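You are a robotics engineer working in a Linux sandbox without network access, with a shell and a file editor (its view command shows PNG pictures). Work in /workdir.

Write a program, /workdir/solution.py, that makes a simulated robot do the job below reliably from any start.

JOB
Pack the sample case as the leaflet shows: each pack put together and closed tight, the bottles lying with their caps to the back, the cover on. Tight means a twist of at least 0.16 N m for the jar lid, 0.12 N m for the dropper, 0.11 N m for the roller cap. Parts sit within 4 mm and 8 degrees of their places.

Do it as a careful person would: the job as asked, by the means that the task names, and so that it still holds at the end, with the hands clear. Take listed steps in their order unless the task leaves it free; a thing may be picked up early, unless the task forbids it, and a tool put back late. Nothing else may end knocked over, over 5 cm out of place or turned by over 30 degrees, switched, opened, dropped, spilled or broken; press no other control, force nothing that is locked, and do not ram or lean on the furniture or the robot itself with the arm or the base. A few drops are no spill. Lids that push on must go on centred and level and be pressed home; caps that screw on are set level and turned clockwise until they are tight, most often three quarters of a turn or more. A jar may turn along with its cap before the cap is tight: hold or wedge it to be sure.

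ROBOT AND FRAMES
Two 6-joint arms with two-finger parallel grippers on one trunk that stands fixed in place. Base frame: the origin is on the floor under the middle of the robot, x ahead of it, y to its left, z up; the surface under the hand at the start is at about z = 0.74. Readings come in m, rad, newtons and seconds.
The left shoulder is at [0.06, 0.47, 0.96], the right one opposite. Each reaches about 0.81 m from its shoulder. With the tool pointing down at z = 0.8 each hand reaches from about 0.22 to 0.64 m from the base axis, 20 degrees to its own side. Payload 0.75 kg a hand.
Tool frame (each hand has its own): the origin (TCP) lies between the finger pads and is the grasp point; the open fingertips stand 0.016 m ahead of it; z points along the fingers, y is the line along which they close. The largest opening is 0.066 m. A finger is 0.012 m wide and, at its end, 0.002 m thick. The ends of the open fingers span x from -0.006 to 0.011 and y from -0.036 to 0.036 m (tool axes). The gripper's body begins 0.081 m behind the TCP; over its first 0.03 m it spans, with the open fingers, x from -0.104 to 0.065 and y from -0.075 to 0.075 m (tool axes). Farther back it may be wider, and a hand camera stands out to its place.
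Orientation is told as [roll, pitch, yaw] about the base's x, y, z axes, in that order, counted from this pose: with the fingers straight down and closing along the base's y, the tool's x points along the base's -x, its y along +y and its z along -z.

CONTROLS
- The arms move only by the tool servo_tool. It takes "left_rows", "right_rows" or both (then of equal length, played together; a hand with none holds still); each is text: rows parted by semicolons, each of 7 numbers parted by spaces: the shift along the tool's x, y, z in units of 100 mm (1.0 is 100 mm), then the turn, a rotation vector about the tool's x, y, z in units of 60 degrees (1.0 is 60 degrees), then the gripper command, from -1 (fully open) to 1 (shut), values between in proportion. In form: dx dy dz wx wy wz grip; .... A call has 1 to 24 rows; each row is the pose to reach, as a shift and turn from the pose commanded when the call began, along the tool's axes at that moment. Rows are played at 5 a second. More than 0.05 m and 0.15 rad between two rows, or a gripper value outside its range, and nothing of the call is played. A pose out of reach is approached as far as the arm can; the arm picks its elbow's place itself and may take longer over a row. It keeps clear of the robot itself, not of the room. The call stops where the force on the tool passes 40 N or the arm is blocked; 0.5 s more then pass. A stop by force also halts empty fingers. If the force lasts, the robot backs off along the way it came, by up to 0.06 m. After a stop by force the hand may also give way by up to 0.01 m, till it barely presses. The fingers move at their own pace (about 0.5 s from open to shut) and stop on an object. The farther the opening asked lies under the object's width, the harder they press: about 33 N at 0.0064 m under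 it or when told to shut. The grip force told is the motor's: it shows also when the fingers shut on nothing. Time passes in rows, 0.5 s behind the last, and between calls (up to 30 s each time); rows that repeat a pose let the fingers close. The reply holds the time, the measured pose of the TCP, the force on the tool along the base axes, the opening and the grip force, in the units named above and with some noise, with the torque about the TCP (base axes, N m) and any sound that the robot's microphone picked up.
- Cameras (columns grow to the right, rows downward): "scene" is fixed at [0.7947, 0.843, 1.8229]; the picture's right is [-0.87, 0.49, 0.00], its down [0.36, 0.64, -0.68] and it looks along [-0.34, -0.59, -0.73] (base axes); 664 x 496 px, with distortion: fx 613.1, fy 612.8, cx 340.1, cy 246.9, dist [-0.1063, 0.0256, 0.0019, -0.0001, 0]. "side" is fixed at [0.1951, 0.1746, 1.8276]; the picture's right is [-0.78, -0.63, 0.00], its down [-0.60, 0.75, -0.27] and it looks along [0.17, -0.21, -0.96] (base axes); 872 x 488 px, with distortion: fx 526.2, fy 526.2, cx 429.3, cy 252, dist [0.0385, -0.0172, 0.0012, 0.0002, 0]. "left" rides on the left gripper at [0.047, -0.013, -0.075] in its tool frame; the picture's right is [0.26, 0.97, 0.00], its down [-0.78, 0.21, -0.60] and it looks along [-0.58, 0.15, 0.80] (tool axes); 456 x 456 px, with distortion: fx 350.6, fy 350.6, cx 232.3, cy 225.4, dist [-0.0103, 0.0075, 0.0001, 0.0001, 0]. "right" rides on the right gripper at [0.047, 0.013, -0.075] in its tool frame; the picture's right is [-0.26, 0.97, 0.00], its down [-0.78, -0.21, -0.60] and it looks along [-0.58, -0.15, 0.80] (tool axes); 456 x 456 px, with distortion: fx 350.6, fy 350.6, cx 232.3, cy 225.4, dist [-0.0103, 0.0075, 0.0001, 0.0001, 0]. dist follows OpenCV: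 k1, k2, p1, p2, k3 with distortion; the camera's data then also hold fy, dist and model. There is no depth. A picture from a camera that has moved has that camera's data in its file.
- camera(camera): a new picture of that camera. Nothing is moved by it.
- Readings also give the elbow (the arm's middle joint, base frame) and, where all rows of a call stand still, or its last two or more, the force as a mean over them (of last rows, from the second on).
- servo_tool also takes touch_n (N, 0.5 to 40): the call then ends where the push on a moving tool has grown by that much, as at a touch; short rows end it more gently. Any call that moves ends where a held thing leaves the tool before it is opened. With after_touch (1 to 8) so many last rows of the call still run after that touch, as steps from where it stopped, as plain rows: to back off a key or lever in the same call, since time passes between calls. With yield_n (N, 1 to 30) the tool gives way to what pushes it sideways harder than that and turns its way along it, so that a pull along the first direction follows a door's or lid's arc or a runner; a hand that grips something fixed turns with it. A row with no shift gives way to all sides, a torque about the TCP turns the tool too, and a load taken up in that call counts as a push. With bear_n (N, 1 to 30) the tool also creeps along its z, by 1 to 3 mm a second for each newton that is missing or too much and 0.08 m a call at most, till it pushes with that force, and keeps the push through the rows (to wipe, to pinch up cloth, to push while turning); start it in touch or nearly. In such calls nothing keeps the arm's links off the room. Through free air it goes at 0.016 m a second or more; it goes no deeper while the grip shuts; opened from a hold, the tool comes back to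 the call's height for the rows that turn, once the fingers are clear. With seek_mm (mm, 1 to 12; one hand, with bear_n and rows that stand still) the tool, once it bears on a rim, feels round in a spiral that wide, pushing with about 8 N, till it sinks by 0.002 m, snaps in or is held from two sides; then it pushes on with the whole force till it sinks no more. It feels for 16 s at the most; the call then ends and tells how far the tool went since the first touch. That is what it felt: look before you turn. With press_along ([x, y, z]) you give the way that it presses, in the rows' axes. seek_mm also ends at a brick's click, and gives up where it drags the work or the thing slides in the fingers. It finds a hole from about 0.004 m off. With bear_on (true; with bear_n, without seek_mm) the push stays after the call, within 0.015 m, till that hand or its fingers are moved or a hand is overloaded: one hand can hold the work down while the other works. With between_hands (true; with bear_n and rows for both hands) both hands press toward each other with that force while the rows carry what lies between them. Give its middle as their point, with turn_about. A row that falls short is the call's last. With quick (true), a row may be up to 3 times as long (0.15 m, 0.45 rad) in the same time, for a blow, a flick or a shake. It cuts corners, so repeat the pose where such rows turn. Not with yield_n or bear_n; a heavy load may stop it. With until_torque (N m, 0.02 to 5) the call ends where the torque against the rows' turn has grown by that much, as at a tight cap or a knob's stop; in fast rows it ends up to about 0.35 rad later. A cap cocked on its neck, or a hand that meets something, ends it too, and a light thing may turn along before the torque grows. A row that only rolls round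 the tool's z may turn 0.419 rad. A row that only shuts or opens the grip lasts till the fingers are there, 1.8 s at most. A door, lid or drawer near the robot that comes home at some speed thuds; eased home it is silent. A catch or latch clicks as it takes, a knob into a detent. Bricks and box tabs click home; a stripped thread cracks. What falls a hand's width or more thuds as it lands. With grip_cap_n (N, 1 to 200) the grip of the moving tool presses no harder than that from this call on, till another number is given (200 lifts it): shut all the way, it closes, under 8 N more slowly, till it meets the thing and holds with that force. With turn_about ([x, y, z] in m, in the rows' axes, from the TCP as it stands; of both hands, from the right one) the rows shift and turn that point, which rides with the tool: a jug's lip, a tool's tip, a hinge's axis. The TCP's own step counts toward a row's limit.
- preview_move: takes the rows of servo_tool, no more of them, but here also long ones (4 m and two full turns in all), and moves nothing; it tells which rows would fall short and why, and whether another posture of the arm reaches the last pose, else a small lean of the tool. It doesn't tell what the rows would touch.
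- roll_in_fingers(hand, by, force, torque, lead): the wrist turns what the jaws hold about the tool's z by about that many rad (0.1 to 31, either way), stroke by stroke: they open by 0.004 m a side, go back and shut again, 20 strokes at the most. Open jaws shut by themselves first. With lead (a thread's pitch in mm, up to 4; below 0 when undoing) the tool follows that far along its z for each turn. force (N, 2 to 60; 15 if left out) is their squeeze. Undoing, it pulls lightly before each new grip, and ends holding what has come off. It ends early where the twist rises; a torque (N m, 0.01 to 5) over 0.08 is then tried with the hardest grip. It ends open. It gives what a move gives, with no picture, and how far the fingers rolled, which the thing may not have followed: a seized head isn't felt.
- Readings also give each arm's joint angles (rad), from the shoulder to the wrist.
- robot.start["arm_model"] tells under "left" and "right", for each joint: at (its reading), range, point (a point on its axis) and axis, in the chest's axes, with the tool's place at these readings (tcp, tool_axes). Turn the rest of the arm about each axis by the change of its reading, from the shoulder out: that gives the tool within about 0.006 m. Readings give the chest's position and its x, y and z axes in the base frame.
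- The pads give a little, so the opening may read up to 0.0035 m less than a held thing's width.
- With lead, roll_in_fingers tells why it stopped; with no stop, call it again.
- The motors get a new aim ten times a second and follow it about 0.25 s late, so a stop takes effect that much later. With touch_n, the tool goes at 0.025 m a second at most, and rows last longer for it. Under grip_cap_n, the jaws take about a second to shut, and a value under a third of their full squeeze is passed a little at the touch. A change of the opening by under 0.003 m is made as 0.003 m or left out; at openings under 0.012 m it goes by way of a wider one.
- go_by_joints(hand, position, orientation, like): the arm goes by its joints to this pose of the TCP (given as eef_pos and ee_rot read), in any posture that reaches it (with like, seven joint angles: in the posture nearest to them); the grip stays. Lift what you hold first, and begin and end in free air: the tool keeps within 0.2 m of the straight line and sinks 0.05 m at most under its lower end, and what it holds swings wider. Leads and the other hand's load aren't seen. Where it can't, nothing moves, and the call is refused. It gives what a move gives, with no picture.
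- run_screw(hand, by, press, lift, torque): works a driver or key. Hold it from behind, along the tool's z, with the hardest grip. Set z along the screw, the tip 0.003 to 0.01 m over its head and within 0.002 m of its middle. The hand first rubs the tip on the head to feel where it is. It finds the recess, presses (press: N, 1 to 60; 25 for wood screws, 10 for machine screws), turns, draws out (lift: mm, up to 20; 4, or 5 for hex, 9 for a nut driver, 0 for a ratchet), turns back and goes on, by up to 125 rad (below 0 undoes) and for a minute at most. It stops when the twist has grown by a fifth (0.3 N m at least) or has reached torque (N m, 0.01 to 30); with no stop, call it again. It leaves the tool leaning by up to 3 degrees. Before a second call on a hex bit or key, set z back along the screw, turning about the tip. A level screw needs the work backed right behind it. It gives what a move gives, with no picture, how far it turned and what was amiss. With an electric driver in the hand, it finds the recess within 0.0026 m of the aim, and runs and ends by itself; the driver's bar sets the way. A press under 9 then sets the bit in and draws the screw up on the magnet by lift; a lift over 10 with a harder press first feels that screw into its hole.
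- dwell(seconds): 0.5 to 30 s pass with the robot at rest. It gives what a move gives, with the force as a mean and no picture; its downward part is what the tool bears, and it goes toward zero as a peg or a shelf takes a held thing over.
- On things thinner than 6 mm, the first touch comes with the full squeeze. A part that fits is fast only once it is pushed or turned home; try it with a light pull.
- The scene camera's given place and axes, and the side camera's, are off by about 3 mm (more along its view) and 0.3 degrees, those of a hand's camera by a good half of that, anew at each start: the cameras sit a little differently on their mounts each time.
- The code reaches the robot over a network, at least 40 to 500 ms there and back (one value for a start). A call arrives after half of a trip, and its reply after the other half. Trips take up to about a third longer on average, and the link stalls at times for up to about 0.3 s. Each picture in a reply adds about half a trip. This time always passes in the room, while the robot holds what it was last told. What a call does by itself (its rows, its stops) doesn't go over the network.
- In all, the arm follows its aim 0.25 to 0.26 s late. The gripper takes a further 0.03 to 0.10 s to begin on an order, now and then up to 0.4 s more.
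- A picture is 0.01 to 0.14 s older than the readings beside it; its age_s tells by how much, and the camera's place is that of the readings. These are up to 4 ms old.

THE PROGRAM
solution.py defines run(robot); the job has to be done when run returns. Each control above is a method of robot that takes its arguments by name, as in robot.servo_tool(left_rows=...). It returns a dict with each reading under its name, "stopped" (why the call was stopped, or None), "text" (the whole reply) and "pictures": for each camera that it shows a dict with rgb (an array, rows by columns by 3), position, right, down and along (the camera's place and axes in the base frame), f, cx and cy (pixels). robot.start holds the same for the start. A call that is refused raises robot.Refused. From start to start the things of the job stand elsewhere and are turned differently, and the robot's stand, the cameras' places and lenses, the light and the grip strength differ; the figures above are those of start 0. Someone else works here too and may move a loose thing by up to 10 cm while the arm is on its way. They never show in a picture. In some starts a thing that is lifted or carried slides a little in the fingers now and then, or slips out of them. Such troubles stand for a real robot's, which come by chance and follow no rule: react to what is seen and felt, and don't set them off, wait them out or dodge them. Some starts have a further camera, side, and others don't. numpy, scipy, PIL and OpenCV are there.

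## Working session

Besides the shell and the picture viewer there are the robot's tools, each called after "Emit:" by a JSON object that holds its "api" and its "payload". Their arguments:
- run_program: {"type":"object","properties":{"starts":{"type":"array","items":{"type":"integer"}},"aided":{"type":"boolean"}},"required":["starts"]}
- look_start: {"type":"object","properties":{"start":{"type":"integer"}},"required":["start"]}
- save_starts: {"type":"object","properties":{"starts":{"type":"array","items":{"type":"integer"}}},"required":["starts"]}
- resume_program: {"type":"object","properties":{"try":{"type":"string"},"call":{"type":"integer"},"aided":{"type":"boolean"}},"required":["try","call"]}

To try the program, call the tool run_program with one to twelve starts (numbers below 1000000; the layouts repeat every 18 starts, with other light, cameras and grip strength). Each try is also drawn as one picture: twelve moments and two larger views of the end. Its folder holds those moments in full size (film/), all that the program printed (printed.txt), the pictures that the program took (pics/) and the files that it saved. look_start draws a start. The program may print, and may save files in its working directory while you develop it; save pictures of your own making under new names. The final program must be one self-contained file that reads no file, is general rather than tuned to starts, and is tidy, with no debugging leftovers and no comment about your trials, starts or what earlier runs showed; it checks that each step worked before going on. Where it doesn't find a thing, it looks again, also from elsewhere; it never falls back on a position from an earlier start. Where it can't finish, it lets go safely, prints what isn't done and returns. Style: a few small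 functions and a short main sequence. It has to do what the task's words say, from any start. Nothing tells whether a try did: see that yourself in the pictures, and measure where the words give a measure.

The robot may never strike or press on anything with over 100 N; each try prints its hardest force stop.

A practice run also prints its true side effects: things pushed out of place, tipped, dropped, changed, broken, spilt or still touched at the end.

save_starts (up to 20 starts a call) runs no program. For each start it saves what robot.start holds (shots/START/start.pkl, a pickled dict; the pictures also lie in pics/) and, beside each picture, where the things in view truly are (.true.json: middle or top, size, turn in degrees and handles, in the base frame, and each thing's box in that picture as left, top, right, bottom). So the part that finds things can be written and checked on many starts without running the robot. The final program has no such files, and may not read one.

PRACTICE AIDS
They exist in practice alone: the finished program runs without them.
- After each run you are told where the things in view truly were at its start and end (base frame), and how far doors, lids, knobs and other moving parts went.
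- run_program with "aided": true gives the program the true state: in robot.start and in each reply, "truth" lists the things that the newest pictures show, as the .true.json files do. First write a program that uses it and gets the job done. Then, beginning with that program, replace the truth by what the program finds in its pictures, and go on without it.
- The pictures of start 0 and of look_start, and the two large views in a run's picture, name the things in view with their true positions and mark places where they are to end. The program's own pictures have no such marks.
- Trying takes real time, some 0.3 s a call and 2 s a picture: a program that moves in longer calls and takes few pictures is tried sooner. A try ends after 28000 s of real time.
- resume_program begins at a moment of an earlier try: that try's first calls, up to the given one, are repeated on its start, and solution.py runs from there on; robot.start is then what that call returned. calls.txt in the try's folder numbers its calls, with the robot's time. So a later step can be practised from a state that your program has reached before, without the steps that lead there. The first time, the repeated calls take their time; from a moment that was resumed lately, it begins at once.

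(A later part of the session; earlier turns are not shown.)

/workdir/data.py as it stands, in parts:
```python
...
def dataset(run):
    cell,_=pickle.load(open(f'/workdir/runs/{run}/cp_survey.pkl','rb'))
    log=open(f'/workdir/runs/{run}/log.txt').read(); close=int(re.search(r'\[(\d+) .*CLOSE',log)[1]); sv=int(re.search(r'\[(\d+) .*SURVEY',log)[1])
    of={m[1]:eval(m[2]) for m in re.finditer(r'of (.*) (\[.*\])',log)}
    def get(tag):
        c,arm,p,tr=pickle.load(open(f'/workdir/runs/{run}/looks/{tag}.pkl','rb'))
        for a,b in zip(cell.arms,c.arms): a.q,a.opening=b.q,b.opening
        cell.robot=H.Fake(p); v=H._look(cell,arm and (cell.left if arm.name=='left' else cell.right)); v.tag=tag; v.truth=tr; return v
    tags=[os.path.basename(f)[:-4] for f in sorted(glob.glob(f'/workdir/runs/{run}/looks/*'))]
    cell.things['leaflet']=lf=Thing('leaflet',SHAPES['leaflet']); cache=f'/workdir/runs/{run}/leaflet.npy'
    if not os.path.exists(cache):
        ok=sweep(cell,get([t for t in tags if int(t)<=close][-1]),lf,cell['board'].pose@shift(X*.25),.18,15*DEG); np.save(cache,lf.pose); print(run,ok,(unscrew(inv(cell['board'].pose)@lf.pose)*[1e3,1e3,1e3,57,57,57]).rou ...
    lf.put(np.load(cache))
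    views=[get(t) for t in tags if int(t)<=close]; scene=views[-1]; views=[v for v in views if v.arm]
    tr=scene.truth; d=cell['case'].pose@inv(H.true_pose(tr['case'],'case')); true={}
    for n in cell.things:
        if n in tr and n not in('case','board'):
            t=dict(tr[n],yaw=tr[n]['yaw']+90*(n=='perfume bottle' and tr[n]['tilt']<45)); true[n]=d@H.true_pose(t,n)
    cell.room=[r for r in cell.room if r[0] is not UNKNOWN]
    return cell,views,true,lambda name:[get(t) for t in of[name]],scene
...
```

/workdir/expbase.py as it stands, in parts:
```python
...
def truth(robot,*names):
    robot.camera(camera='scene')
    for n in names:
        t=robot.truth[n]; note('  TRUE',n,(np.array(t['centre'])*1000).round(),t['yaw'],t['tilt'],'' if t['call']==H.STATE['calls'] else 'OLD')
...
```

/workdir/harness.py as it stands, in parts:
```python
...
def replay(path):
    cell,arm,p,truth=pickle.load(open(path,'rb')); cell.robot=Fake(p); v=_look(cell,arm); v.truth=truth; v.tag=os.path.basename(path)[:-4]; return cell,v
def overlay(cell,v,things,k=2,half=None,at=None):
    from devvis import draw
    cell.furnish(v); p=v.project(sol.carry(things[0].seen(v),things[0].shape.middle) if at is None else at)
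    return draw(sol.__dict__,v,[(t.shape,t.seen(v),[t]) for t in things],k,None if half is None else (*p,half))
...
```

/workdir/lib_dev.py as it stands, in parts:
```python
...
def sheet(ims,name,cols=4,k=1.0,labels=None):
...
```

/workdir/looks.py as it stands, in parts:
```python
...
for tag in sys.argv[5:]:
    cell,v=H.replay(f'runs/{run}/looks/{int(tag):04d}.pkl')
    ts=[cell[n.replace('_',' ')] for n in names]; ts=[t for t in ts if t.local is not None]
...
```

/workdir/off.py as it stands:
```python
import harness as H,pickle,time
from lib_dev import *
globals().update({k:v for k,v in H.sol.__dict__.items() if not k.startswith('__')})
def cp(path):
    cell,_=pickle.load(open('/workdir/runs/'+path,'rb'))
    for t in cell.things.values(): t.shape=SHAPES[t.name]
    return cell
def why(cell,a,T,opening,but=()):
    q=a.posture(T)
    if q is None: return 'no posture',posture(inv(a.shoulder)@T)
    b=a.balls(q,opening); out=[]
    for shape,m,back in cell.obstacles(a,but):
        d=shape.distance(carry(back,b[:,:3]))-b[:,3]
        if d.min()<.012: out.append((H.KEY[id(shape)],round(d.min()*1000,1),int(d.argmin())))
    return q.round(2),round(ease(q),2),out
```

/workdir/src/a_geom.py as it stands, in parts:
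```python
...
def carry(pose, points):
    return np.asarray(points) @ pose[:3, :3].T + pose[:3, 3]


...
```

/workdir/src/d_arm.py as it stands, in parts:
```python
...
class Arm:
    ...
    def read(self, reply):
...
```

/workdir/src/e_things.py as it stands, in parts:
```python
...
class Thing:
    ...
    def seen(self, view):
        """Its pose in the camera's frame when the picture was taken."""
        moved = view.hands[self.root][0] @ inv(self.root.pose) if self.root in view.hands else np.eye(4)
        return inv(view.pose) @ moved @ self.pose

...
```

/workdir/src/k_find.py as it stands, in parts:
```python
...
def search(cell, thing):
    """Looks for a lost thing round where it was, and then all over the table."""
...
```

Emit:
{"api": "run_program", "payload": {"starts": [37,39,40,46,47,48,50,51], "aided": true}}

```text
start 37: the program ran to its end; ended at 602 s after 249 calls; force stops 0; side effects: none; picture: runs/040_start37/film.png
truly, at the start (base frame, m): cream jar middle [0.358, 0.328, 0.766], turned -90.0 degrees; inner cup middle [0.433, 0.33, 0.764], turned -121.0 degrees; jar liner middle [0.393, 0.237, 0.754], turned 29.0 degrees; dropper bottle middle [0.355, -0.383, 0.788], turned 110.0 degrees; roller bottle middle [0.377, -0.212, 0.781], turned 15.0 degrees; perfume bottle middle [0.521, -0.471, 0.752], turned 23.0 degrees; powder compact middle [0.413, 0.006, 0.759], turned 146.0 degrees; case cover middle [0.557, 0.31, 0.787], turned -90.0 degrees; jar lid middle [0.407, 0.16, 0.758], turned -90.0 degrees; dropper middle [0.587, -0.18, 0.809], turned -90.0 degrees; roller insert middle [0.531, -0.216, 0.757], turned 80.0 degrees; roller cap middle [0.402, -0.099, 0.76], turned 71.0 degrees; perfume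 cap middle [0.356, -0.32, 0.763], turned 159.0 degrees; kitting board middle [0.502, 0.02, 0.745], turned -90.0 degrees; sample case middle [0.547, 0.02, 0.763], turned -90.0 degrees; dropper hanger middle [0.587, -0.18, 0.782], turned -90.0 degrees
truly, at the end (base frame, m): cream jar middle [0.358, 0.328, 0.766], turned -90.0 degrees; inner cup middle [0.433, 0.33, 0.764], turned -121.0 degrees; jar liner middle [0.393, 0.237, 0.754], turned 29.0 degrees; dropper bottle middle [0.355, -0.383, 0.788], turned 110.0 degrees; roller bottle middle [0.377, -0.212, 0.781], turned 15.0 degrees; perfume bottle middle [0.521, -0.471, 0.752], turned 23.0 degrees; powder compact middle [0.413, 0.006, 0.759], turned 146.0 degrees; case cover middle [0.557, 0.31, 0.787], turned -90.0 degrees; jar lid middle [0.407, 0.16, 0.758], turned -90.0 degrees; dropper middle [0.587, -0.18, 0.809], turned -90.0 degrees; roller insert middle [0.531, -0.216, 0.757], turned 80.0 degrees; roller cap middle [0.402, -0.099, 0.76], turned 71.0 degrees; perfume cap middle [0.356, -0.32, 0.763], turned 159.0 degrees; kitting board middle [0.502, 0.02, 0.745], turned -90.0 degrees; sample case middle [0.547, 0.02, 0.763], turned -90.0 degrees

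start 39: the program ran to its end; ended at 526 s after 231 calls; force stops 0; side effects: none; picture: runs/040_start39/film.png
truly, at the start (base frame, m): cream jar middle [0.373, 0.456, 0.766], turned 72.0 degrees; inner cup middle [0.316, 0.32, 0.764], turned -117.0 degrees; jar liner middle [0.362, 0.242, 0.754], turned -90.0 degrees; dropper bottle middle [0.396, -0.22, 0.788], turned -113.0 degrees; roller bottle middle [0.549, -0.358, 0.781], turned 69.0 degrees; perfume bottle middle [0.329, -0.065, 0.791], turned 6.0 degrees; powder compact middle [0.379, -0.341, 0.759], turned 10.0 degrees; case cover middle [0.56, 0.394, 0.787], turned 74.0 degrees; jar lid middle [0.342, 0.109, 0.758], turned -85.0 degrees; dropper middle [0.537, -0.18, 0.809], turned -90.0 degrees; roller insert middle [0.358, 0.013, 0.757], turned -37.0 degrees; roller cap middle [0.335, -0.21, 0.76], turned -115.0 degrees; perfume cap middle [0.452, -0.385, 0.763], turned -23.0 degrees; kitting board middle [0.452, 0.02, 0.745], turned -90.0 degrees; sample case middle [0.497, 0.02, 0.763], turned -90.0 degrees; dropper hanger middle [0.537, -0.18, 0.782], turned -90.0 degrees
truly, at the end (base frame, m): cream jar middle [0.373, 0.456, 0.766], turned 72.0 degrees; inner cup middle [0.316, 0.32, 0.764], turned -117.0 degrees; jar liner middle [0.362, 0.242, 0.754], turned -90.0 degrees; dropper bottle middle [0.396, -0.22, 0.788], turned -113.0 degrees; roller bottle middle [0.549, -0.358, 0.781], turned 69.0 degrees; perfume bottle middle [0.329, -0.065, 0.791], turned 6.0 degrees; powder compact middle [0.379, -0.341, 0.759], turned 10.0 degrees; case cover middle [0.56, 0.394, 0.787], turned 74.0 degrees; jar lid middle [0.342, 0.109, 0.758], turned -85.0 degrees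; dropper middle [0.537, -0.18, 0.809], turned -90.0 degrees; roller insert middle [0.358, 0.013, 0.757], turned -37.0 degrees; roller cap middle [0.335, -0.21, 0.76], turned -115.0 degrees; perfume cap middle [0.452, -0.385, 0.763], turned -23.0 degrees; kitting board middle [0.452, 0.02, 0.745], turned -90.0 degrees; sample case middle [0.497, 0.02, 0.763], turned -90.0 degrees; dropper hanger middle [0.537, -0.18, 0.782], turned -90.0 degrees

start 40: the program ran to its end; ended at 589 s after 262 calls; force stops 0; side effects: none; picture: runs/040_start40/film.png
truly, at the start (base frame, m): cream jar middle [0.388, 0.393, 0.766], turned 148.0 degrees; inner cup middle [0.362, 0.12, 0.764], turned 73.0 degrees; jar liner middle [0.441, 0.465, 0.752], turned 93.0 degrees; dropper bottle middle [0.35, -0.093, 0.788], turned -27.0 degrees; roller bottle middle [0.509, -0.187, 0.781], turned 54.0 degrees; perfume bottle middle [0.369, -0.264, 0.791], turned 145.0 degrees; powder compact middle [0.49, -0.327, 0.759], turned 110.0 degrees; case cover middle [0.557, 0.31, 0.787], turned -90.0 degrees; jar lid middle [0.409, 0.009, 0.758], turned 23.0 degrees; dropper middle [0.587, -0.18, 0.809], turned -90.0 degrees; roller insert middle [0.549, -0.389, 0.757], turned -165.0 degrees; roller cap middle [0.362, -0.348, 0.76], turned 46.0 degrees; perfume cap middle [0.45, -0.225, 0.763], turned -45.0 degrees; dropper hanger middle [0.587, -0.18, 0.782], turned -90.0 degrees; kitting board middle [0.502, 0.02, 0.745], turned -90.0 degrees; sample case middle [0.547, 0.02, 0.763], turned -90.0 degrees
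truly, at the end (base frame, m): cream jar middle [0.388, 0.393, 0.766], turned 148.0 degrees; inner cup middle [0.362, 0.12, 0.764], turned 73.0 degrees; jar liner middle [0.441, 0.465, 0.752], turned 93.0 degrees; dropper bottle middle [0.35, -0.093, 0.788], turned -27.0 degrees; roller bottle middle [0.509, -0.187, 0.781], turned 54.0 degrees; perfume bottle middle [0.369, -0.264, 0.791], turned 145.0 degrees; powder compact middle [0.49, -0.327, 0.759], turned 110.0 degrees; case cover middle [0.557, 0.31, 0.787], turned -90.0 degrees; jar lid middle [0.409, 0.009, 0.758], turned 23.0 degrees; dropper middle [0.587, -0.18, 0.809], turned -90.0 degrees; roller insert middle [0.549, -0.389, 0.757], turned -165.0 degrees; roller cap middle [0.362, -0.348, 0.76], turned 46.0 degrees; perfume cap middle [0.45, -0.225, 0.763], turned -45.0 degrees; kitting board middle [0.502, 0.02, 0.745], turned -90.0 degrees; sample case middle [0.547, 0.02, 0.763], turned -90.0 degrees; sample case leaflet middle [0.804, 0.119, 0.873], turned -87.0 degrees

start 46: the program ran to its end; ended at 584 s after 240 calls; force stops 0; side effects: none; picture: runs/040_start46/film.png
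truly, at the start (base frame, m): cream jar middle [0.383, 0.384, 0.766], turned 155.0 degrees; inner cup middle [0.412, 0.272, 0.764], turned -90.0 degrees; jar liner middle [0.398, 0.16, 0.754], turned -24.0 degrees; dropper bottle middle [0.454, -0.524, 0.756], turned -179.0 degrees; roller bottle middle [0.597, -0.293, 0.781], turned 3.0 degrees; perfume bottle middle [0.397, -0.14, 0.791], turned -151.0 degrees; powder compact middle [0.391, -0.059, 0.759], turned -41.0 degrees; case cover middle [0.557, 0.26, 0.787], turned -90.0 degrees; jar lid middle [0.385, 0.076, 0.758], turned -32.0 degrees; dropper middle [0.587, -0.23, 0.809], turned -90.0 degrees; roller insert middle [0.386, -0.457, 0.757], turned -79.0 degrees; roller cap middle [0.469, -0.348, 0.76], turned 123.0 degrees; perfume cap middle [0.553, -0.499, 0.751], turned -179.0 degrees; dropper hanger middle [0.587, -0.23, 0.782], turned -90.0 degrees; kitting board middle [0.502, -0.03, 0.745], turned -90.0 degrees; sample case middle [0.547, -0.03, 0.763], turned -90.0 degrees
truly, at the end (base frame, m): cream jar middle [0.383, 0.384, 0.766], turned 155.0 degrees; inner cup middle [0.412, 0.272, 0.764], turned -90.0 degrees; jar liner middle [0.398, 0.16, 0.754], turned -24.0 degrees; dropper bottle middle [0.454, -0.524, 0.756], turned -179.0 degrees; roller bottle middle [0.597, -0.293, 0.781], turned 3.0 degrees; perfume bottle middle [0.397, -0.14, 0.791], turned -151.0 degrees; powder compact middle [0.391, -0.059, 0.759], turned -41.0 degrees; case cover middle [0.557, 0.26, 0.787], turned -90.0 degrees; jar lid middle [0.385, 0.076, 0.758], turned -32.0 degrees; dropper middle [0.587, -0.23, 0.809], turned -90.0 degrees; roller insert middle [0.386, -0.457, 0.757], turned -79.0 degrees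; roller cap middle [0.469, -0.348, 0.76], turned 123.0 degrees; perfume cap middle [0.553, -0.499, 0.751], turned -179.0 degrees

start 47: the program ran to its end; ended at 594 s after 248 calls; force stops 0; side effects: none; picture: runs/040_start47/film.png
truly, at the start (base frame, m): cream jar middle [0.314, 0.474, 0.763], turned -32.0 degrees; inner cup middle [0.361, 0.351, 0.764], turned 141.0 degrees; jar liner middle [0.318, 0.165, 0.754], turned -23.0 degrees; dropper bottle middle [0.444, -0.259, 0.788], turned 146.0 degrees; roller bottle middle [0.357, -0.291, 0.781], turned -112.0 degrees; perfume bottle middle [0.389, -0.355, 0.791], turned 177.0 degrees; powder compact middle [0.436, -0.158, 0.759], turned 1.0 degrees; case cover middle [0.519, 0.37, 0.787], turned 93.0 degrees; jar lid middle [0.369, 0.034, 0.758], turned -148.0 degrees; dropper middle [0.537, -0.18, 0.809], turned -90.0 degrees; roller insert middle [0.417, -0.407, 0.757], turned 84.0 degrees; roller cap middle [0.345, -0.412, 0.76], turned -111.0 degrees; perfume cap middle [0.415, -0.315, 0.763], turned -90.0 degrees; dropper hanger middle [0.537, -0.18, 0.782], turned -90.0 degrees; kitting board middle [0.452, 0.02, 0.745], turned -90.0 degrees; sample case middle [0.497, 0.02, 0.763], turned -90.0 degrees
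truly, at the end (base frame, m): cream jar middle [0.314, 0.474, 0.763], turned -32.0 degrees; inner cup middle [0.361, 0.351, 0.764], turned 141.0 degrees; jar liner middle [0.318, 0.165, 0.754], turned -23.0 degrees; dropper bottle middle [0.444, -0.259, 0.788], turned 146.0 degrees; roller bottle middle [0.357, -0.291, 0.781], turned -112.0 degrees; perfume bottle middle [0.389, -0.355, 0.791], turned 177.0 degrees; powder compact middle [0.436, -0.158, 0.759], turned 1.0 degrees; case cover middle [0.519, 0.37, 0.787], turned 93.0 degrees; jar lid middle [0.369, 0.034, 0.758], turned -148.0 degrees; dropper middle [0.537, -0.18, 0.809], turned -90.0 degrees; roller insert middle [0.417, -0.407, 0.757], turned 84.0 degrees; roller cap middle [0.345, -0.412, 0.76], turned -111.0 degrees; perfume cap middle [0.415, -0.315, 0.763], turned -90.0 degrees; dropper hanger middle [0.537, -0.18, 0.782], turned -90.0 degrees

start 48: the program ran to its end; ended at 579 s after 254 calls; force stops 0; side effects: none; picture: runs/040_start48/film.png
truly, at the start (base frame, m): cream jar middle [0.429, 0.476, 0.762], turned 85.0 degrees; inner cup middle [0.364, 0.044, 0.764], turned -121.0 degrees; jar liner middle [0.393, 0.314, 0.754], turned -85.0 degrees; dropper bottle middle [0.425, -0.072, 0.788], turned 29.0 degrees; roller bottle middle [0.577, -0.357, 0.781], turned -160.0 degrees; perfume bottle middle [0.725, -0.277, 0.752], turned 91.0 degrees; powder compact middle [0.361, -0.175, 0.759], turned -170.0 degrees; case cover middle [0.557, 0.31, 0.787], turned -90.0 degrees; jar lid middle [0.376, 0.154, 0.758], turned -76.0 degrees; dropper middle [0.587, -0.18, 0.809], turned -90.0 degrees; roller insert middle [0.469, -0.285, 0.757], turned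 134.0 degrees; roller cap middle [0.506, -0.138, 0.76], turned 83.0 degrees; perfume cap middle [0.376, -0.296, 0.763], turned -144.0 degrees; kitting board middle [0.502, 0.02, 0.745], turned -90.0 degrees; sample case middle [0.547, 0.02, 0.763], turned -90.0 degrees; dropper hanger middle [0.587, -0.18, 0.782], turned -90.0 degrees
truly, at the end (base frame, m): cream jar middle [0.429, 0.476, 0.762], turned 85.0 degrees; inner cup middle [0.364, 0.044, 0.764], turned -121.0 degrees; jar liner middle [0.393, 0.314, 0.754], turned -85.0 degrees; dropper bottle middle [0.425, -0.072, 0.788], turned 29.0 degrees; roller bottle middle [0.577, -0.357, 0.781], turned -160.0 degrees; perfume bottle middle [0.725, -0.277, 0.752], turned 91.0 degrees; powder compact middle [0.361, -0.175, 0.759], turned -170.0 degrees; case cover middle [0.557, 0.31, 0.787], turned -90.0 degrees; jar lid middle [0.376, 0.154, 0.758], turned -76.0 degrees; dropper middle [0.587, -0.18, 0.809], turned -90.0 degrees; roller insert middle [0.469, -0.285, 0.757], turned 134.0 degrees; roller cap middle [0.506, -0.138, 0.76], turned 83.0 degrees; perfume cap middle [0.376, -0.296, 0.763], turned -144.0 degrees

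start 50: the program ran to its end; ended at 580 s after 251 calls; force stops 0; side effects: none; picture: runs/040_start50/film.png
truly, at the start (base frame, m): cream jar middle [0.363, 0.418, 0.764], turned 67.0 degrees; inner cup middle [0.357, 0.222, 0.764], turned 26.0 degrees; jar liner middle [0.417, -0.065, 0.754], turned -31.0 degrees; dropper bottle middle [0.582, -0.423, 0.788], turned -11.0 degrees; roller bottle middle [0.463, -0.35, 0.781], turned 12.0 degrees; perfume bottle middle [0.553, -0.325, 0.791], turned 44.0 degrees; powder compact middle [0.416, 0.018, 0.759], turned -70.0 degrees; case cover middle [0.557, 0.26, 0.787], turned -90.0 degrees; jar lid middle [0.407, 0.11, 0.758], turned -90.0 degrees; dropper middle [0.587, -0.23, 0.809], turned -90.0 degrees; roller insert middle [0.52, -0.467, 0.757], turned -67.0 degrees; roller cap middle [0.389, -0.14, 0.76], turned -7.0 degrees; perfume cap middle [0.4, -0.499, 0.752], turned -1.0 degrees; kitting board middle [0.502, -0.03, 0.745], turned -90.0 degrees; sample case middle [0.547, -0.03, 0.763], turned -90.0 degrees; dropper hanger middle [0.587, -0.23, 0.782], turned -90.0 degrees
truly, at the end (base frame, m): cream jar middle [0.363, 0.418, 0.764], turned 67.0 degrees; inner cup middle [0.357, 0.222, 0.764], turned 26.0 degrees; jar liner middle [0.417, -0.065, 0.754], turned -31.0 degrees; dropper bottle middle [0.582, -0.423, 0.788], turned -11.0 degrees; roller bottle middle [0.463, -0.35, 0.781], turned 12.0 degrees; perfume bottle middle [0.553, -0.325, 0.791], turned 44.0 degrees; powder compact middle [0.416, 0.018, 0.759], turned -70.0 degrees; case cover middle [0.557, 0.26, 0.787], turned -90.0 degrees; jar lid middle [0.407, 0.11, 0.758], turned -90.0 degrees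; dropper middle [0.587, -0.23, 0.809], turned -90.0 degrees; roller insert middle [0.52, -0.467, 0.757], turned -67.0 degrees; roller cap middle [0.389, -0.14, 0.76], turned -7.0 degrees; perfume cap middle [0.4, -0.499, 0.752], turned -1.0 degrees

start 51: the program ran to its end; ended at 546 s after 245 calls; force stops 0; side effects: none; picture: runs/040_start51/film.png
truly, at the start (base frame, m): cream jar middle [0.348, 0.349, 0.766], turned -173.0 degrees; inner cup middle [0.387, 0.272, 0.764], turned 177.0 degrees; jar liner middle [0.309, 0.167, 0.754], turned 63.0 degrees; dropper bottle middle [0.476, -0.225, 0.788], turned -3.0 degrees; roller bottle middle [0.43, -0.218, 0.781], turned -65.0 degrees; perfume bottle middle [0.299, -0.29, 0.791], turned -91.0 degrees; powder compact middle [0.577, -0.36, 0.759], turned -96.0 degrees; case cover middle [0.507, 0.26, 0.787], turned -90.0 degrees; jar lid middle [0.352, 0.058, 0.758], turned 79.0 degrees; dropper middle [0.537, -0.23, 0.809], turned -90.0 degrees; roller insert middle [0.485, -0.5, 0.748], turned 37.0 degrees; roller cap middle [0.471, -0.276, 0.76], turned -86.0 degrees; perfume cap middle [0.316, -0.38, 0.763], turned -53.0 degrees; dropper hanger middle [0.537, -0.23, 0.782], turned -90.0 degrees; kitting board middle [0.452, -0.03, 0.745], turned -90.0 degrees; sample case middle [0.497, -0.03, 0.763], turned -90.0 degrees
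truly, at the end (base frame, m): cream jar middle [0.348, 0.349, 0.766], turned -173.0 degrees; inner cup middle [0.387, 0.272, 0.764], turned 177.0 degrees; jar liner middle [0.309, 0.167, 0.754], turned 63.0 degrees; dropper bottle middle [0.476, -0.225, 0.788], turned -3.0 degrees; roller bottle middle [0.43, -0.218, 0.781], turned -65.0 degrees; perfume bottle middle [0.299, -0.29, 0.791], turned -91.0 degrees; powder compact middle [0.577, -0.36, 0.759], turned -96.0 degrees; case cover middle [0.508, 0.298, 0.787], turned -90.0 degrees; jar lid middle [0.352, 0.058, 0.758], turned 79.0 degrees; dropper middle [0.537, -0.23, 0.809], turned -90.0 degrees; roller insert middle [0.485, -0.5, 0.748], turned 37.0 degrees; roller cap middle [0.471, -0.276, 0.76], turned -86.0 degrees; perfume cap middle [0.316, -0.38, 0.763], turned -53.0 degrees; kitting board middle [0.452, -0.03, 0.745], turned -90.0 degrees; sample case middle [0.497, -0.03, 0.763], turned -90.0 degrees; dropper hanger middle [0.537, -0.23, 0.782], turned -90.0 degrees
```

```bash
cd /workdir; for d in runs/040_*; do echo "== $d"; grep -E "found|true\?|TROUBLE|CRASH|LOST|said|REFUSED" $d/log.txt | cut -d' ' -f4- | python3 -c "
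import sys,re
L=sys.stdin.read().splitlines(); o=[]
for i,l in enumerate(L):
    if l.startswith('found'):
        m=re.match(r'found (.*) (\[.*\]) (.*)',l); g=eval(m[2]); n=L[i+1] if i+1<len(L) and 'true?' in L[i+1] else ''
        d=re.search(r'd=(\[.*?\]) tilt (.*)',n); 
        o.append(f'{m[1][:3]}{m[1].split()[-1][:1]} {max(g or [0]):.1f}>{float(m[3]):.1f} '+(','.join(str(round(x)) for x in eval(d[1]))+(' '+d[2].replace('OLD','').strip() if d[2][:3]!='0/0' else '') if d else 'NONE'))
    elif 'true?' not in l: o.append(l[:150])
print(' | '.join(o))
"; tail -1 $d/log.txt | cut -d' ' -f1-3; done; grep -h ends runs/040_*/log.txt | cut -d' ' -f4-
```

```text
== runs/040_start37
hanh 10.3>14.1 -1,2,1 | cupc 13.9>18.0 -5,2,0 | comc 13.5>14.7 -3,2,0 | drob 1.9>5.7 0,1,0 | rolb 5.6>4.7 -2,1,1 | perb 4.4>7.7 0,2,0 90/90 yaw -66/23 | linl 13.2>15.0 -4,2,0 | lidl 10.5>11.2 -4,2,1 | rolc 7.2>9.0 -3,2,0 90/90 yaw -108/71 | covc 7.9>6.2 -5,2,0 | insi 4.6>5.3 -2,1,1 90/90 yaw -99/80 | perc 6.0>5.9 -1,1,1 | jarj 5.2>7.0 -5,2,0 | LOST []
[249 602s cpu142]
== runs/040_start39
hanh 9.5>9.9 4,-2,1 | cupc 10.0>13.4 3,-2,0 | comc 8.5>13.4 3,-2,0 | drob 6.7>7.0 4,-2,0 | rolb 4.7>2.8 NONE | perb 7.7>8.4 2,-2,0 | linl 13.3>14.8 4,-1,0 | lidl 9.9>10.4 3,-1,0 | rolc 5.0>2.3 NONE | covc 4.5>5.7 3,-1,1 4/4 | insi 4.3>4.6 3,0,1 90/90 yaw 142/-37 | perc 6.6>5.5 4,-2,1 | jarj 2.3>4.3 2,0,0 | LOST ['roller bottle', 'roller cap']
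[231 525s cpu123]
== runs/040_start40
hanh 11.0>13.6 4,-3,1 | cupc 14.8>16.7 4,-3,0 | comc 12.7>15.7 4,-4,0 | drob 5.7>6.1 3,-4,0 | rolb 4.7>5.3 4,-4,1 | perb 8.1>9.8 4,-5,0 | linl 9.0>11.8 4,-4,1 30/31 yaw 91/93 | lidl 11.5>12.0 3,-3,1 | rolc 7.4>7.5 4,-4,0 90/90 yaw -134/46 | covc 6.4>6.1 4,-3,0 | insi 8.0>8.0 4,-5,0 90/90 yaw 15/-165 | perc 7.9>6.7 4,-4,1 | jarj 5.8>6.4 4,-2,0 | LOST []
[262 588s cpu154]
== runs/040_start46
hanh 10.8>11.6 -2,1,1 | cupc 12.8>16.9 -4,0,0 | comc 13.2>14.8 -3,-1,0 | drob 6.6>9.8 0,0,0 90/90 yaw -89/-179 | rolb 3.0>2.3 NONE | perb 7.8>7.3 -2,-1,0 | linl 12.1>14.7 -3,0,0 | lidl 9.0>11.4 -3,0,1 | rolc 6.1>6.1 -1,1,0 90/90 yaw -56/123 | covc 5.1>7.4 -4,1,0 | insi 0.6>5.0 0,0,1 90/90 yaw 100/-79 | perc 4.2>4.3 NONE | CRASH TypeError Cannot cast array data from dtype('float64') to dtype('int64') according to the rule 'safe' | adjust:61 < turn_right_way:257 < find:28
[240 584s cpu120]
== runs/040_start47
hanh 11.5>12.0 -1,-5,0 | cupc 12.2>16.6 4,-1,0 | comc 13.8>15.5 -2,-5,0 | drob 6.9>6.9 -2,-4,0 | rolb 4.9>4.6 -1,-3,0 | perb 4.8>7.6 0,-4,0 | linl 12.3>15.4 1,-1,0 | lidl 10.3>11.7 1,-2,1 | rolc 3.9>6.9 0,-4,0 90/90 yaw 67/-111 | covc 6.7>8.2 3,-3,0 | insi 1.0>1.3 NONE | perc 6.6>5.5 -1,-4,1 | jarj 5.6>4.8 4,-1,2 17/17 yaw 89/-32 | LOST ['insert']
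[248 593s cpu141]
== runs/040_start48
hanh 9.7>12.0 1,7,0 | cupc 17.1>16.1 1,7,0 | comc 13.1>15.7 1,6,0 | drob 7.4>6.8 1,6,0 | rolb 4.0>4.2 1,6,1 | perb 8.7>10.4 1,6,0 90/90 yaw 1/91 | linl 12.2>15.2 1,7,0 | lidl 9.7>11.1 1,7,1 | rolc 7.9>7.8 0,7,0 90/90 yaw 83/83 | covc 4.9>5.7 1,6,0 | insi 6.5>6.6 2,6,0 90/90 yaw -45/134 | perc 4.9>6.3 1,6,1 | jarj 4.2>5.5 1,7,2 16/16 yaw 91/85 | LOST []
[254 579s cpu152]
== runs/040_start50
hanh 11.5>11.2 10,0,1 | cupc 13.2>17.6 11,1,0 | comc 14.9>16.8 10,1,0 | drob 5.8>7.7 9,0,0 | rolb 3.9>3.7 9,0,1 | perb 7.9>8.3 9,0,0 | linl 14.1>15.1 9,0,0 | lidl 11.8>11.0 10,1,1 | rolc 7.5>7.5 9,0,0 90/90 yaw -7/-7 | covc 5.7>6.5 10,0,0 | insi 3.9>4.6 9,0,1 90/90 yaw 113/-67 | perc 5.9>6.4 9,0,-1 90/90 yaw -91/-1 | jarj 3.1>5.7 11,1,2 22/22 yaw 89/67 | LOST []
[251 579s cpu138]
== runs/040_start51
hanh 10.5>11.7 -5,-4,1 | cupc 14.6>15.8 -2,-2,0 | comc 14.1>14.2 -6,-4,0 | drob 5.0>5.4 -6,-4,0 | rolb 3.7>3.6 -4,-4,1 | perb 7.6>9.2 -6,-3,0 | linl 8.8>15.7 -4,-2,0 | lidl 9.8>10.8 -4,-2,1 | rolc 6.1>6.7 -5,-4,0 90/90 yaw -86/-86 | covc 6.8>5.5 -3,-40,0 | insi 1.3>3.5 -5,-4,2 77/72 yaw 89/37 | perc 4.8>5.4 -5,-4,1 | jarj 8.6>8.1 -3,-1,0 | LOST []
[245 546s cpu143]
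  ends roller cap [-0.47, 0.08, 31.28, 24.25] [0.36, 0.39, 15.92, 16.44]
  ends roller cap [0.1, 0.5, 11.75, 31.67] [-0.23, -0.01, 60.58, 30.17]
  ends perfume cap [-1.0, 0.1, 106.5, 96.86] [1.0, 0.09, 111.67, 121.22]
  ends perfume cap [-1.0, 0.02, 84.75, 86.14] [1.0, 0.1, 88.42, 99.22]
  ends roller cap [-0.31, 0.09, 19.92, 16.75] [0.18, 0.31, 17.83, 18.22]
  ends roller cap [-0.02, 0.27, 13.47, 27.28] [-0.12, -0.07, 45.42, 28.19]
  ends perfume cap [-1.0, 0.21, 80.61, 72.28] [1.0, 0.1, 73.31, 125.42]
  ends roller cap [-0.42, -0.07, 51.11, 31.83] [0.3, 0.25, 13.17, 15.14]
  ends roller cap [0.15, 0.3, 6.81, 14.64] [-0.28, -0.03, 20.97, 18.06]
  ends roller cap [-0.16, 0.17, 38.81, 36.67] [0.02, 0.39, 20.83, 20.22]
  ends roller cap [0.21, 0.56, 7.42, 36.33] [-0.33, 0.22, 29.97, 29.5]
  ends perfume cap [-1.0, 0.01, 84.11, 112.33] [1.0, -0.11, 91.14, 135.39]
  ends roller cap [-0.18, 0.1, 46.53, 32.06] [0.04, 0.35, 16.47, 22.92]
  ends roller cap [0.2, 0.48, 21.86, 24.89] [-0.33, 0.12, 30.36, 25.64]
  ends perfume cap [-1.0, -0.1, 80.47, 79.5] [1.0, -0.13, 86.31, 101.72]
  ends roller cap [-0.42, -0.05, 74.69, 39.39] [0.3, 0.72, 1.61, 17.56]
  ends roller cap [0.22, 0.49, 35.53, 51.56] [-0.35, 0.05, 36.78, 33.0]
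  ends perfume cap [-0.16, -0.38, 107.72, 114.97] [0.02, 0.8, 85.56, 89.25]
  ends perfume cap [0.12, 0.34, 24.11, 71.64] [-0.25, -0.0, 161.78, 128.39]
  ends roller cap [-0.39, 0.09, 34.47, 25.17] [0.26, 0.72, 1.33, 16.25]
  ends roller cap [-0.13, 0.26, 43.78, 40.39] [-0.0, 0.5, 59.78, 34.86]
  ends perfume cap [-1.0, -0.06, 104.39, 92.44] [1.0, -0.06, 108.5, 109.92]
```

```bash
cd /workdir && cat > sh.py <<'E'
"""dev: python3 sh.py cols scale glob... -> view/a.png"""
import sys,glob,os
from lib_dev import *
fs=[f for g in sys.argv[3:] for f in sorted(glob.glob(g))]
sheet([np.array(Image.open(f).convert('RGB')) for f in fs],'a',int(sys.argv[1]),float(sys.argv[2]),[f.split('start')[-1].replace('/s_',' ').replace('/film','').rsplit('.',1)[0] for f in fs])
E
python3 sh.py 6 0.8 'runs/040_*/s_*ends*'; grep -B14 "found roller" runs/040_start39/log.txt | cut -c1-150 | tail -34
```

```text
[156 315s cpu52]     true? compact d=[2.9, -2.1, 0.1] tilt 0/0
[156 315s cpu53]   adjust ('dropper bottle', [-0.9, 0.6, 0.2, -0.0, 0.0, -0.4], 0.44) [109, 96, 102, 72]
[156 315s cpu53]   adjust ('dropper bottle', [-1.0, -0.7, -0.0, -0.0, -0.0, 1.7], 0.09) [124, 104, 88, 102]
[164 330s cpu54]   adjust ('dropper bottle', [0.7, -0.7, 0.3, 0.0, 0.0, -0.1], 0.42) [120, 141, 108, 97]
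[164 330s cpu54]   adjust ('dropper bottle', [0.1, -1.2, -0.0, -0.0, -0.0, 1.1], 0.11) [101, 139, 107, 105]
[164 330s cpu54] found dropper bottle [6.66] 7.004
[164 330s cpu54]     true? dropper bottle d=[3.5, -2.3, 0.3] tilt 0/0
[164 330s cpu55]   adjust ('roller bottle', [0.6, -0.7, 0.3, 0.0, -0.0, 0.4], 0.33) [86, 126, 107, 99]
[164 330s cpu55]   adjust ('roller bottle', [-0.3, -0.5, 0.0, -0.0, -0.0, -2.9], 0.08) [90, 88, 89, 68]
[164 330s cpu57]   adjust ('roller bottle', [0.5, -0.2, -0.1, -2.7, -0.8, -0.7], 0.09) [91, 87, 85, 78]
[164 330s cpu57]   adjust ('roller bottle', [0.4, 0.8, 0.0, 0.0, -0.0, 0.1], 0.11) [91, 100, 79, 69]
[164 330s cpu57]   adjust ('roller bottle', [-0.3, -0.2, 0.8, -1.7, -0.5, 1.3], 0.1) [88, 87, 84, 64]
[171 346s cpu58]   adjust ('roller bottle', [0.1, 0.6, 0.3, 0.0, 0.0, 0.0], 0.23) [111, 128, 89, 133]
[171 346s cpu58]   adjust ('roller bottle', [0.2, 0.7, 0.1, 0.0, 0.0, 1.7], 0.06) [98, 106, 86, 78]
[171 346s cpu58] found roller bottle [4.66, 0.19] 2.802
--
[191 404s cpu80] found lid [9.95, 1.42, 0.48, 0.02, -0.46] 10.384
[191 404s cpu80]     true? lid d=[3.0, -0.6, 0.5] tilt 0/0
[191 404s cpu81]   adjust ('roller cap', [-0.2, -0.4, -0.0, -0.0, 0.0, -3.7], 0.47) [47, 49, 49, 36]
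[191 404s cpu81]   adjust ('roller cap', [0.3, 1.5, -0.2, 0.0, -0.0, 0.1], 0.12) [58, 61, 59, 40]
[191 404s cpu81]   adjust ('roller cap', [2.0, 0.1, -0.2, 0.0, -0.0, 0.2], 0.15) [48, 46, 51, 38]
[191 404s cpu81]   adjust ('roller cap', [-1.4, -0.0, -0.0, -0.0, 0.0, -0.2], 0.05) [62, 48, 42, 54]
[191 404s cpu81]   adjust ('roller cap', [0.2, -0.3, 0.0, 0.0, 0.0, 0.0], 0.03) [71, 56, 46, 52]
[191 404s cpu82]   adjust ('roller cap', [-0.7, -1.0, -0.0, 0.0, -0.0, 0.0], 0.03) [43, 34, 32, 41]
[191 404s cpu82]   adjust ('roller cap', [0.5, -0.5, 1.2, 4.9, -3.2, -5.4], 0.13) [29, 24, 17, 21]
[191 404s cpu82]   adjust ('roller cap', [0.5, -0.2, 0.6, 0.1, -1.2, 0.2], 0.29) [2, 11, 2, 3]
[191 404s cpu82]   adjust ('roller cap', [0.3, 1.6, -0.0, 0.0, -0.0, 1.4], 0.1) [43, 36, 19, 25]
[198 422s cpu85]   adjust ('roller cap', [0.4, 0.3, 0.0, 0.0, -0.0, -3.7], 0.25) [65, 71, 44, 46]
[198 422s cpu85]   adjust ('roller cap', [-0.9, -0.7, -0.0, 0.0, 0.0, 0.2], 0.11) [64, 64, 44, 49]
[198 422s cpu85]   adjust ('roller cap', [0.2, 0.9, 0.0, 0.0, 0.0, -0.3], 0.08) [89, 97, 58, 62]
[198 422s cpu85] found roller cap [4.97, -0.73, 0.73] 2.304
```

View /workdir/view/a.png

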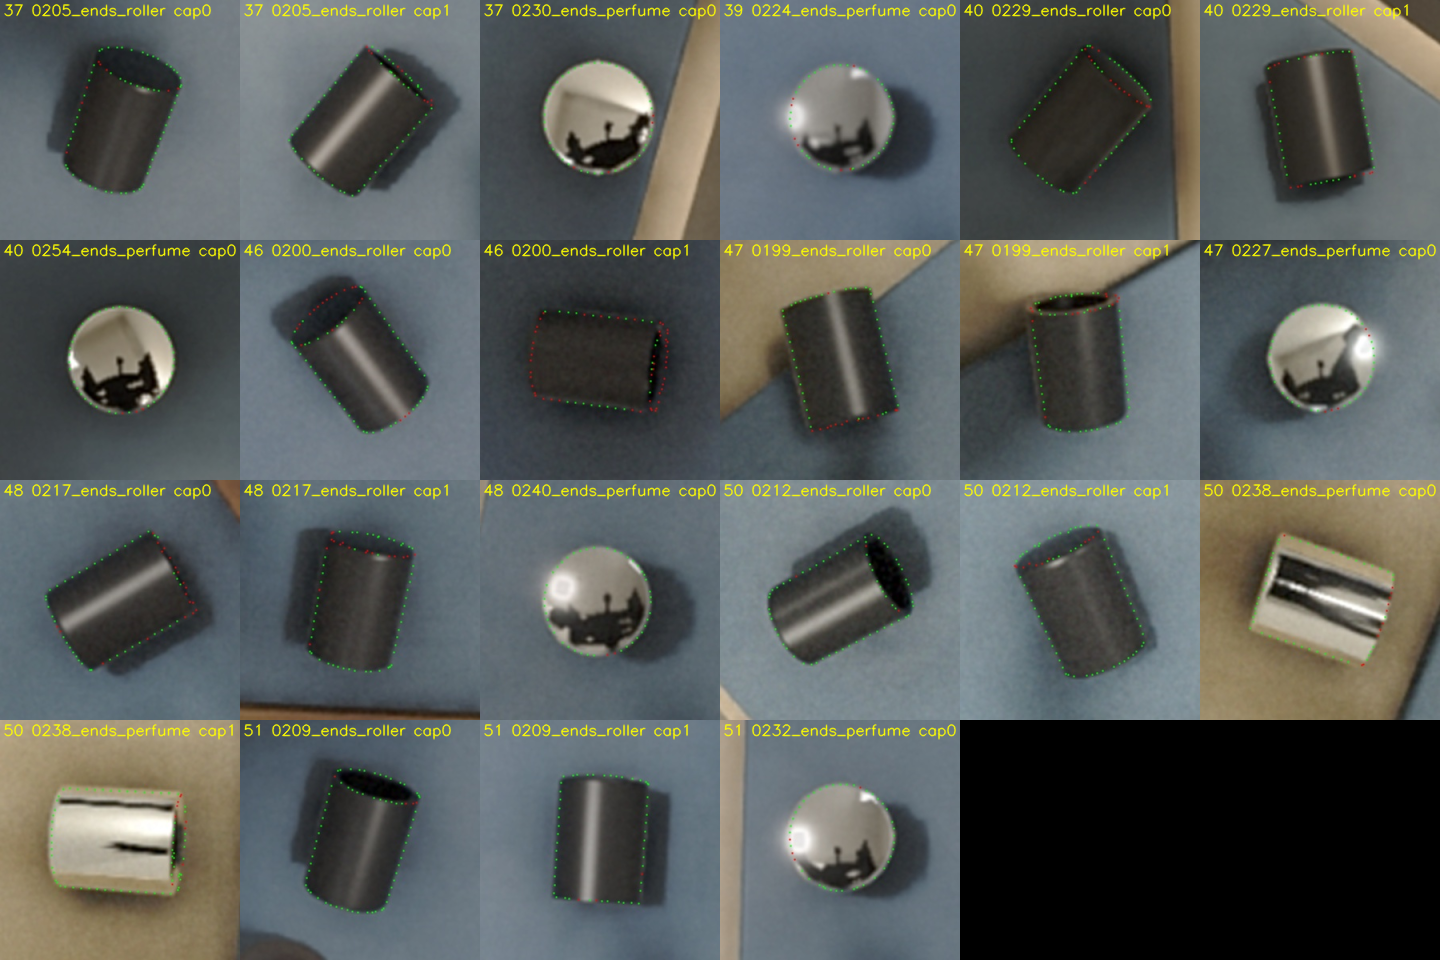

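```bash
cd /workdir && cat > lk.py <<'E'
"""dev: python3 lk.py half scale cols RUN:tag:name ... crops round the TRUE place (or believed, if known) -> view/a.png"""
from off import *
import sys
half,k,cols=int(sys.argv[1]),float(sys.argv[2]),int(sys.argv[3]); ims=[]; labs=[]
for arg in sys.argv[4:]:
    run,tags,names=arg.split(':'); run=glob.glob(f'runs/{run}')[-1] if '*' in run else 'runs/'+run
    for tag in tags.split(','):
        cell,v=H.replay(f'{run}/looks/{int(tag):04d}.pkl'); ts=[cell[n.replace('_',' ')] for n in names.split(',')]; kn=[t for t in ts if t.known]
        at=carry(ts[0].seen(v),ts[0].shape.middle) if ts[0].known else carry(inv(v.pose),v.truth[ts[0].name]['centre']) if half else None
        ims.append(H.overlay(cell,v,kn,k,half or None,at if half else np.array([0,0,1.]))); labs.append(f"{run.split('start')[1]}:{tag}")
sheet(ims,'a',cols,1,labs)
E
ls runs/040_start47/looks | tr '\n' ' ' | tail -c 130; grep -B22 "found insert" runs/040_start47/log.txt | cut -c1-130; ls runs/040_start39/looks | tr '\n' ' '| tail -c 220;  ls runs/040_start46/looks | tr '\n' ' '| tail -c 220; grep "found roller b" runs/040_start46/log.txt
```

```text
pkl 0199.pkl 0203.pkl 0207.pkl 0212.pkl 0215.pkl 0218.pkl 0223.pkl 0227.pkl 0231.pkl 0234.pkl 0237.pkl 0241.pkl 0244.pkl 0248.pkl [199 442s cpu98]   adjust ('cover', [-0.5, -0.9, 0.6, 0.4, 1.6, 0.4], 0.05) [214, 153, 191]
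[199 442s cpu98]   adjust ('cover', [-0.7, -0.1, 0.0, 0.0, -0.0, -0.1], 0.06) [133]
[199 442s cpu101]   adjust ('cover', [-0.1, -0.1, -0.1, 0.0, -0.0, -1.5], 0.04) [165, 197, 160]
[199 442s cpu101]   adjust ('cover', [0.5, 0.5, -0.7, 2.0, -2.9, -0.9], 0.08) [155, 219, 180]
[199 442s cpu101]   adjust ('cover', [-0.0, 0.7, -0.1, 0.0, 0.0, -0.2], 0.03) [135, 199, 168]
[207 471s cpu105]   adjust ('cover', [-0.1, -0.1, -0.1, 0.0, -0.0, -0.8], 0.42) [142, 220, 169, 132]
[207 471s cpu105]   adjust ('cover', [-0.1, -0.2, -1.8, 0.5, 0.3, 1.4], 0.39) [144, 215, 162, 134]
[207 471s cpu105]   adjust ('cover', [-0.5, -0.4, 0.9, 0.2, -0.1, 0.6], 0.19) [153, 212, 163, 132]
[207 471s cpu105] found cover [6.73, -0.99, -0.52, -0.33] 8.177
[207 471s cpu105]     true? cover d=[2.8, -2.7, 0.1] tilt 0/0
[207 471s cpu107]   adjust ('insert', [-0.4, 0.1, 0.0, -0.0, 0.0, -0.1], 0.17) [62, 61, 62, 53]
[207 471s cpu107]   adjust ('insert', [0.9, -0.1, -0.0, -0.0, -0.0, -0.0], 0.18) [67, 59, 64, 51]
[207 471s cpu107]   adjust ('insert', [0.4, -0.9, -0.0, 0.0, 0.0, -0.0], 0.14) [34, 44, 54, 45]
[207 471s cpu109]   adjust ('insert', [1.1, 0.6, 0.1, -0.0, -0.0, -1.0], 0.04) [50, 43, 40, 44]
[207 471s cpu109]   adjust ('insert', [-0.0, 0.2, -1.7, -3.3, -1.1, -0.7], 0.05) [47, 40, 43, 42]
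[207 471s cpu109]   adjust ('insert', [-0.0, 0.7, -2.5, -4.0, -4.6, -0.9], 0.07) [44, 39, 38, 44]
[207 471s cpu110]   adjust ('insert', [-0.3, 0.0, -0.7, 0.3, -3.4, 0.7], 0.11) [68, 58, 56, 41]
[207 471s cpu110]   adjust ('insert', [-0.5, -0.6, -0.9, 0.2, 8.8, 0.3], 0.07) [55, 53, 51, 47]
[207 471s cpu110]   adjust ('insert', [-0.7, 0.2, -0.0, 0.0, -0.0, -1.1], 0.07) [66, 60, 60, 46]
[215 499s cpu113]   adjust ('insert', [-0.6, -0.6, -0.0, -0.0, -0.0, -0.0], 0.19) [51, 52, 40, 52]
[215 499s cpu113]   adjust ('insert', [0.4, 0.4, 0.1, 0.0, 0.0, 0.0], 0.15) [61, 66, 61, 55]
[215 499s cpu113]   adjust ('insert', [0.1, -0.0, -0.0, -0.0, 0.0, -0.0], 0.18) [65, 65, 69, 59]
[215 499s cpu113] found insert [1.04, -0.38, 0.07] 1.267
pkl 0150.pkl 0153.pkl 0156.pkl 0159.pkl 0164.pkl 0167.pkl 0171.pkl 0174.pkl 0177.pkl 0182.pkl 0185.pkl 0188.pkl 0191.pkl 0195.pkl 0198.pkl 0202.pkl 0206.pkl 0209.pkl 0213.pkl 0218.pkl 0221.pkl 0224.pkl 0228.pkl 0231.pkl pkl 0157.pkl 0160.pkl 0163.pkl 0166.pkl 0169.pkl 0172.pkl 0177.pkl 0180.pkl 0183.pkl 0186.pkl 0190.pkl 0194.pkl 0197.pkl 0200.pkl 0204.pkl 0207.pkl 0212.pkl 0216.pkl 0219.pkl 0222.pkl 0226.pkl 0230.pkl 0235.pkl 0238.pkl [166 372s cpu64] found roller bottle [3.04] 2.292
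```

```bash
cd /workdir && python3 lk.py 75 2 4 040_start39:167,171:roller_bottle 040_start39:195,198:roller_cap 040_start46:163,166:roller_bottle 040_start47:212,215:insert
```

```text
(no output)
```

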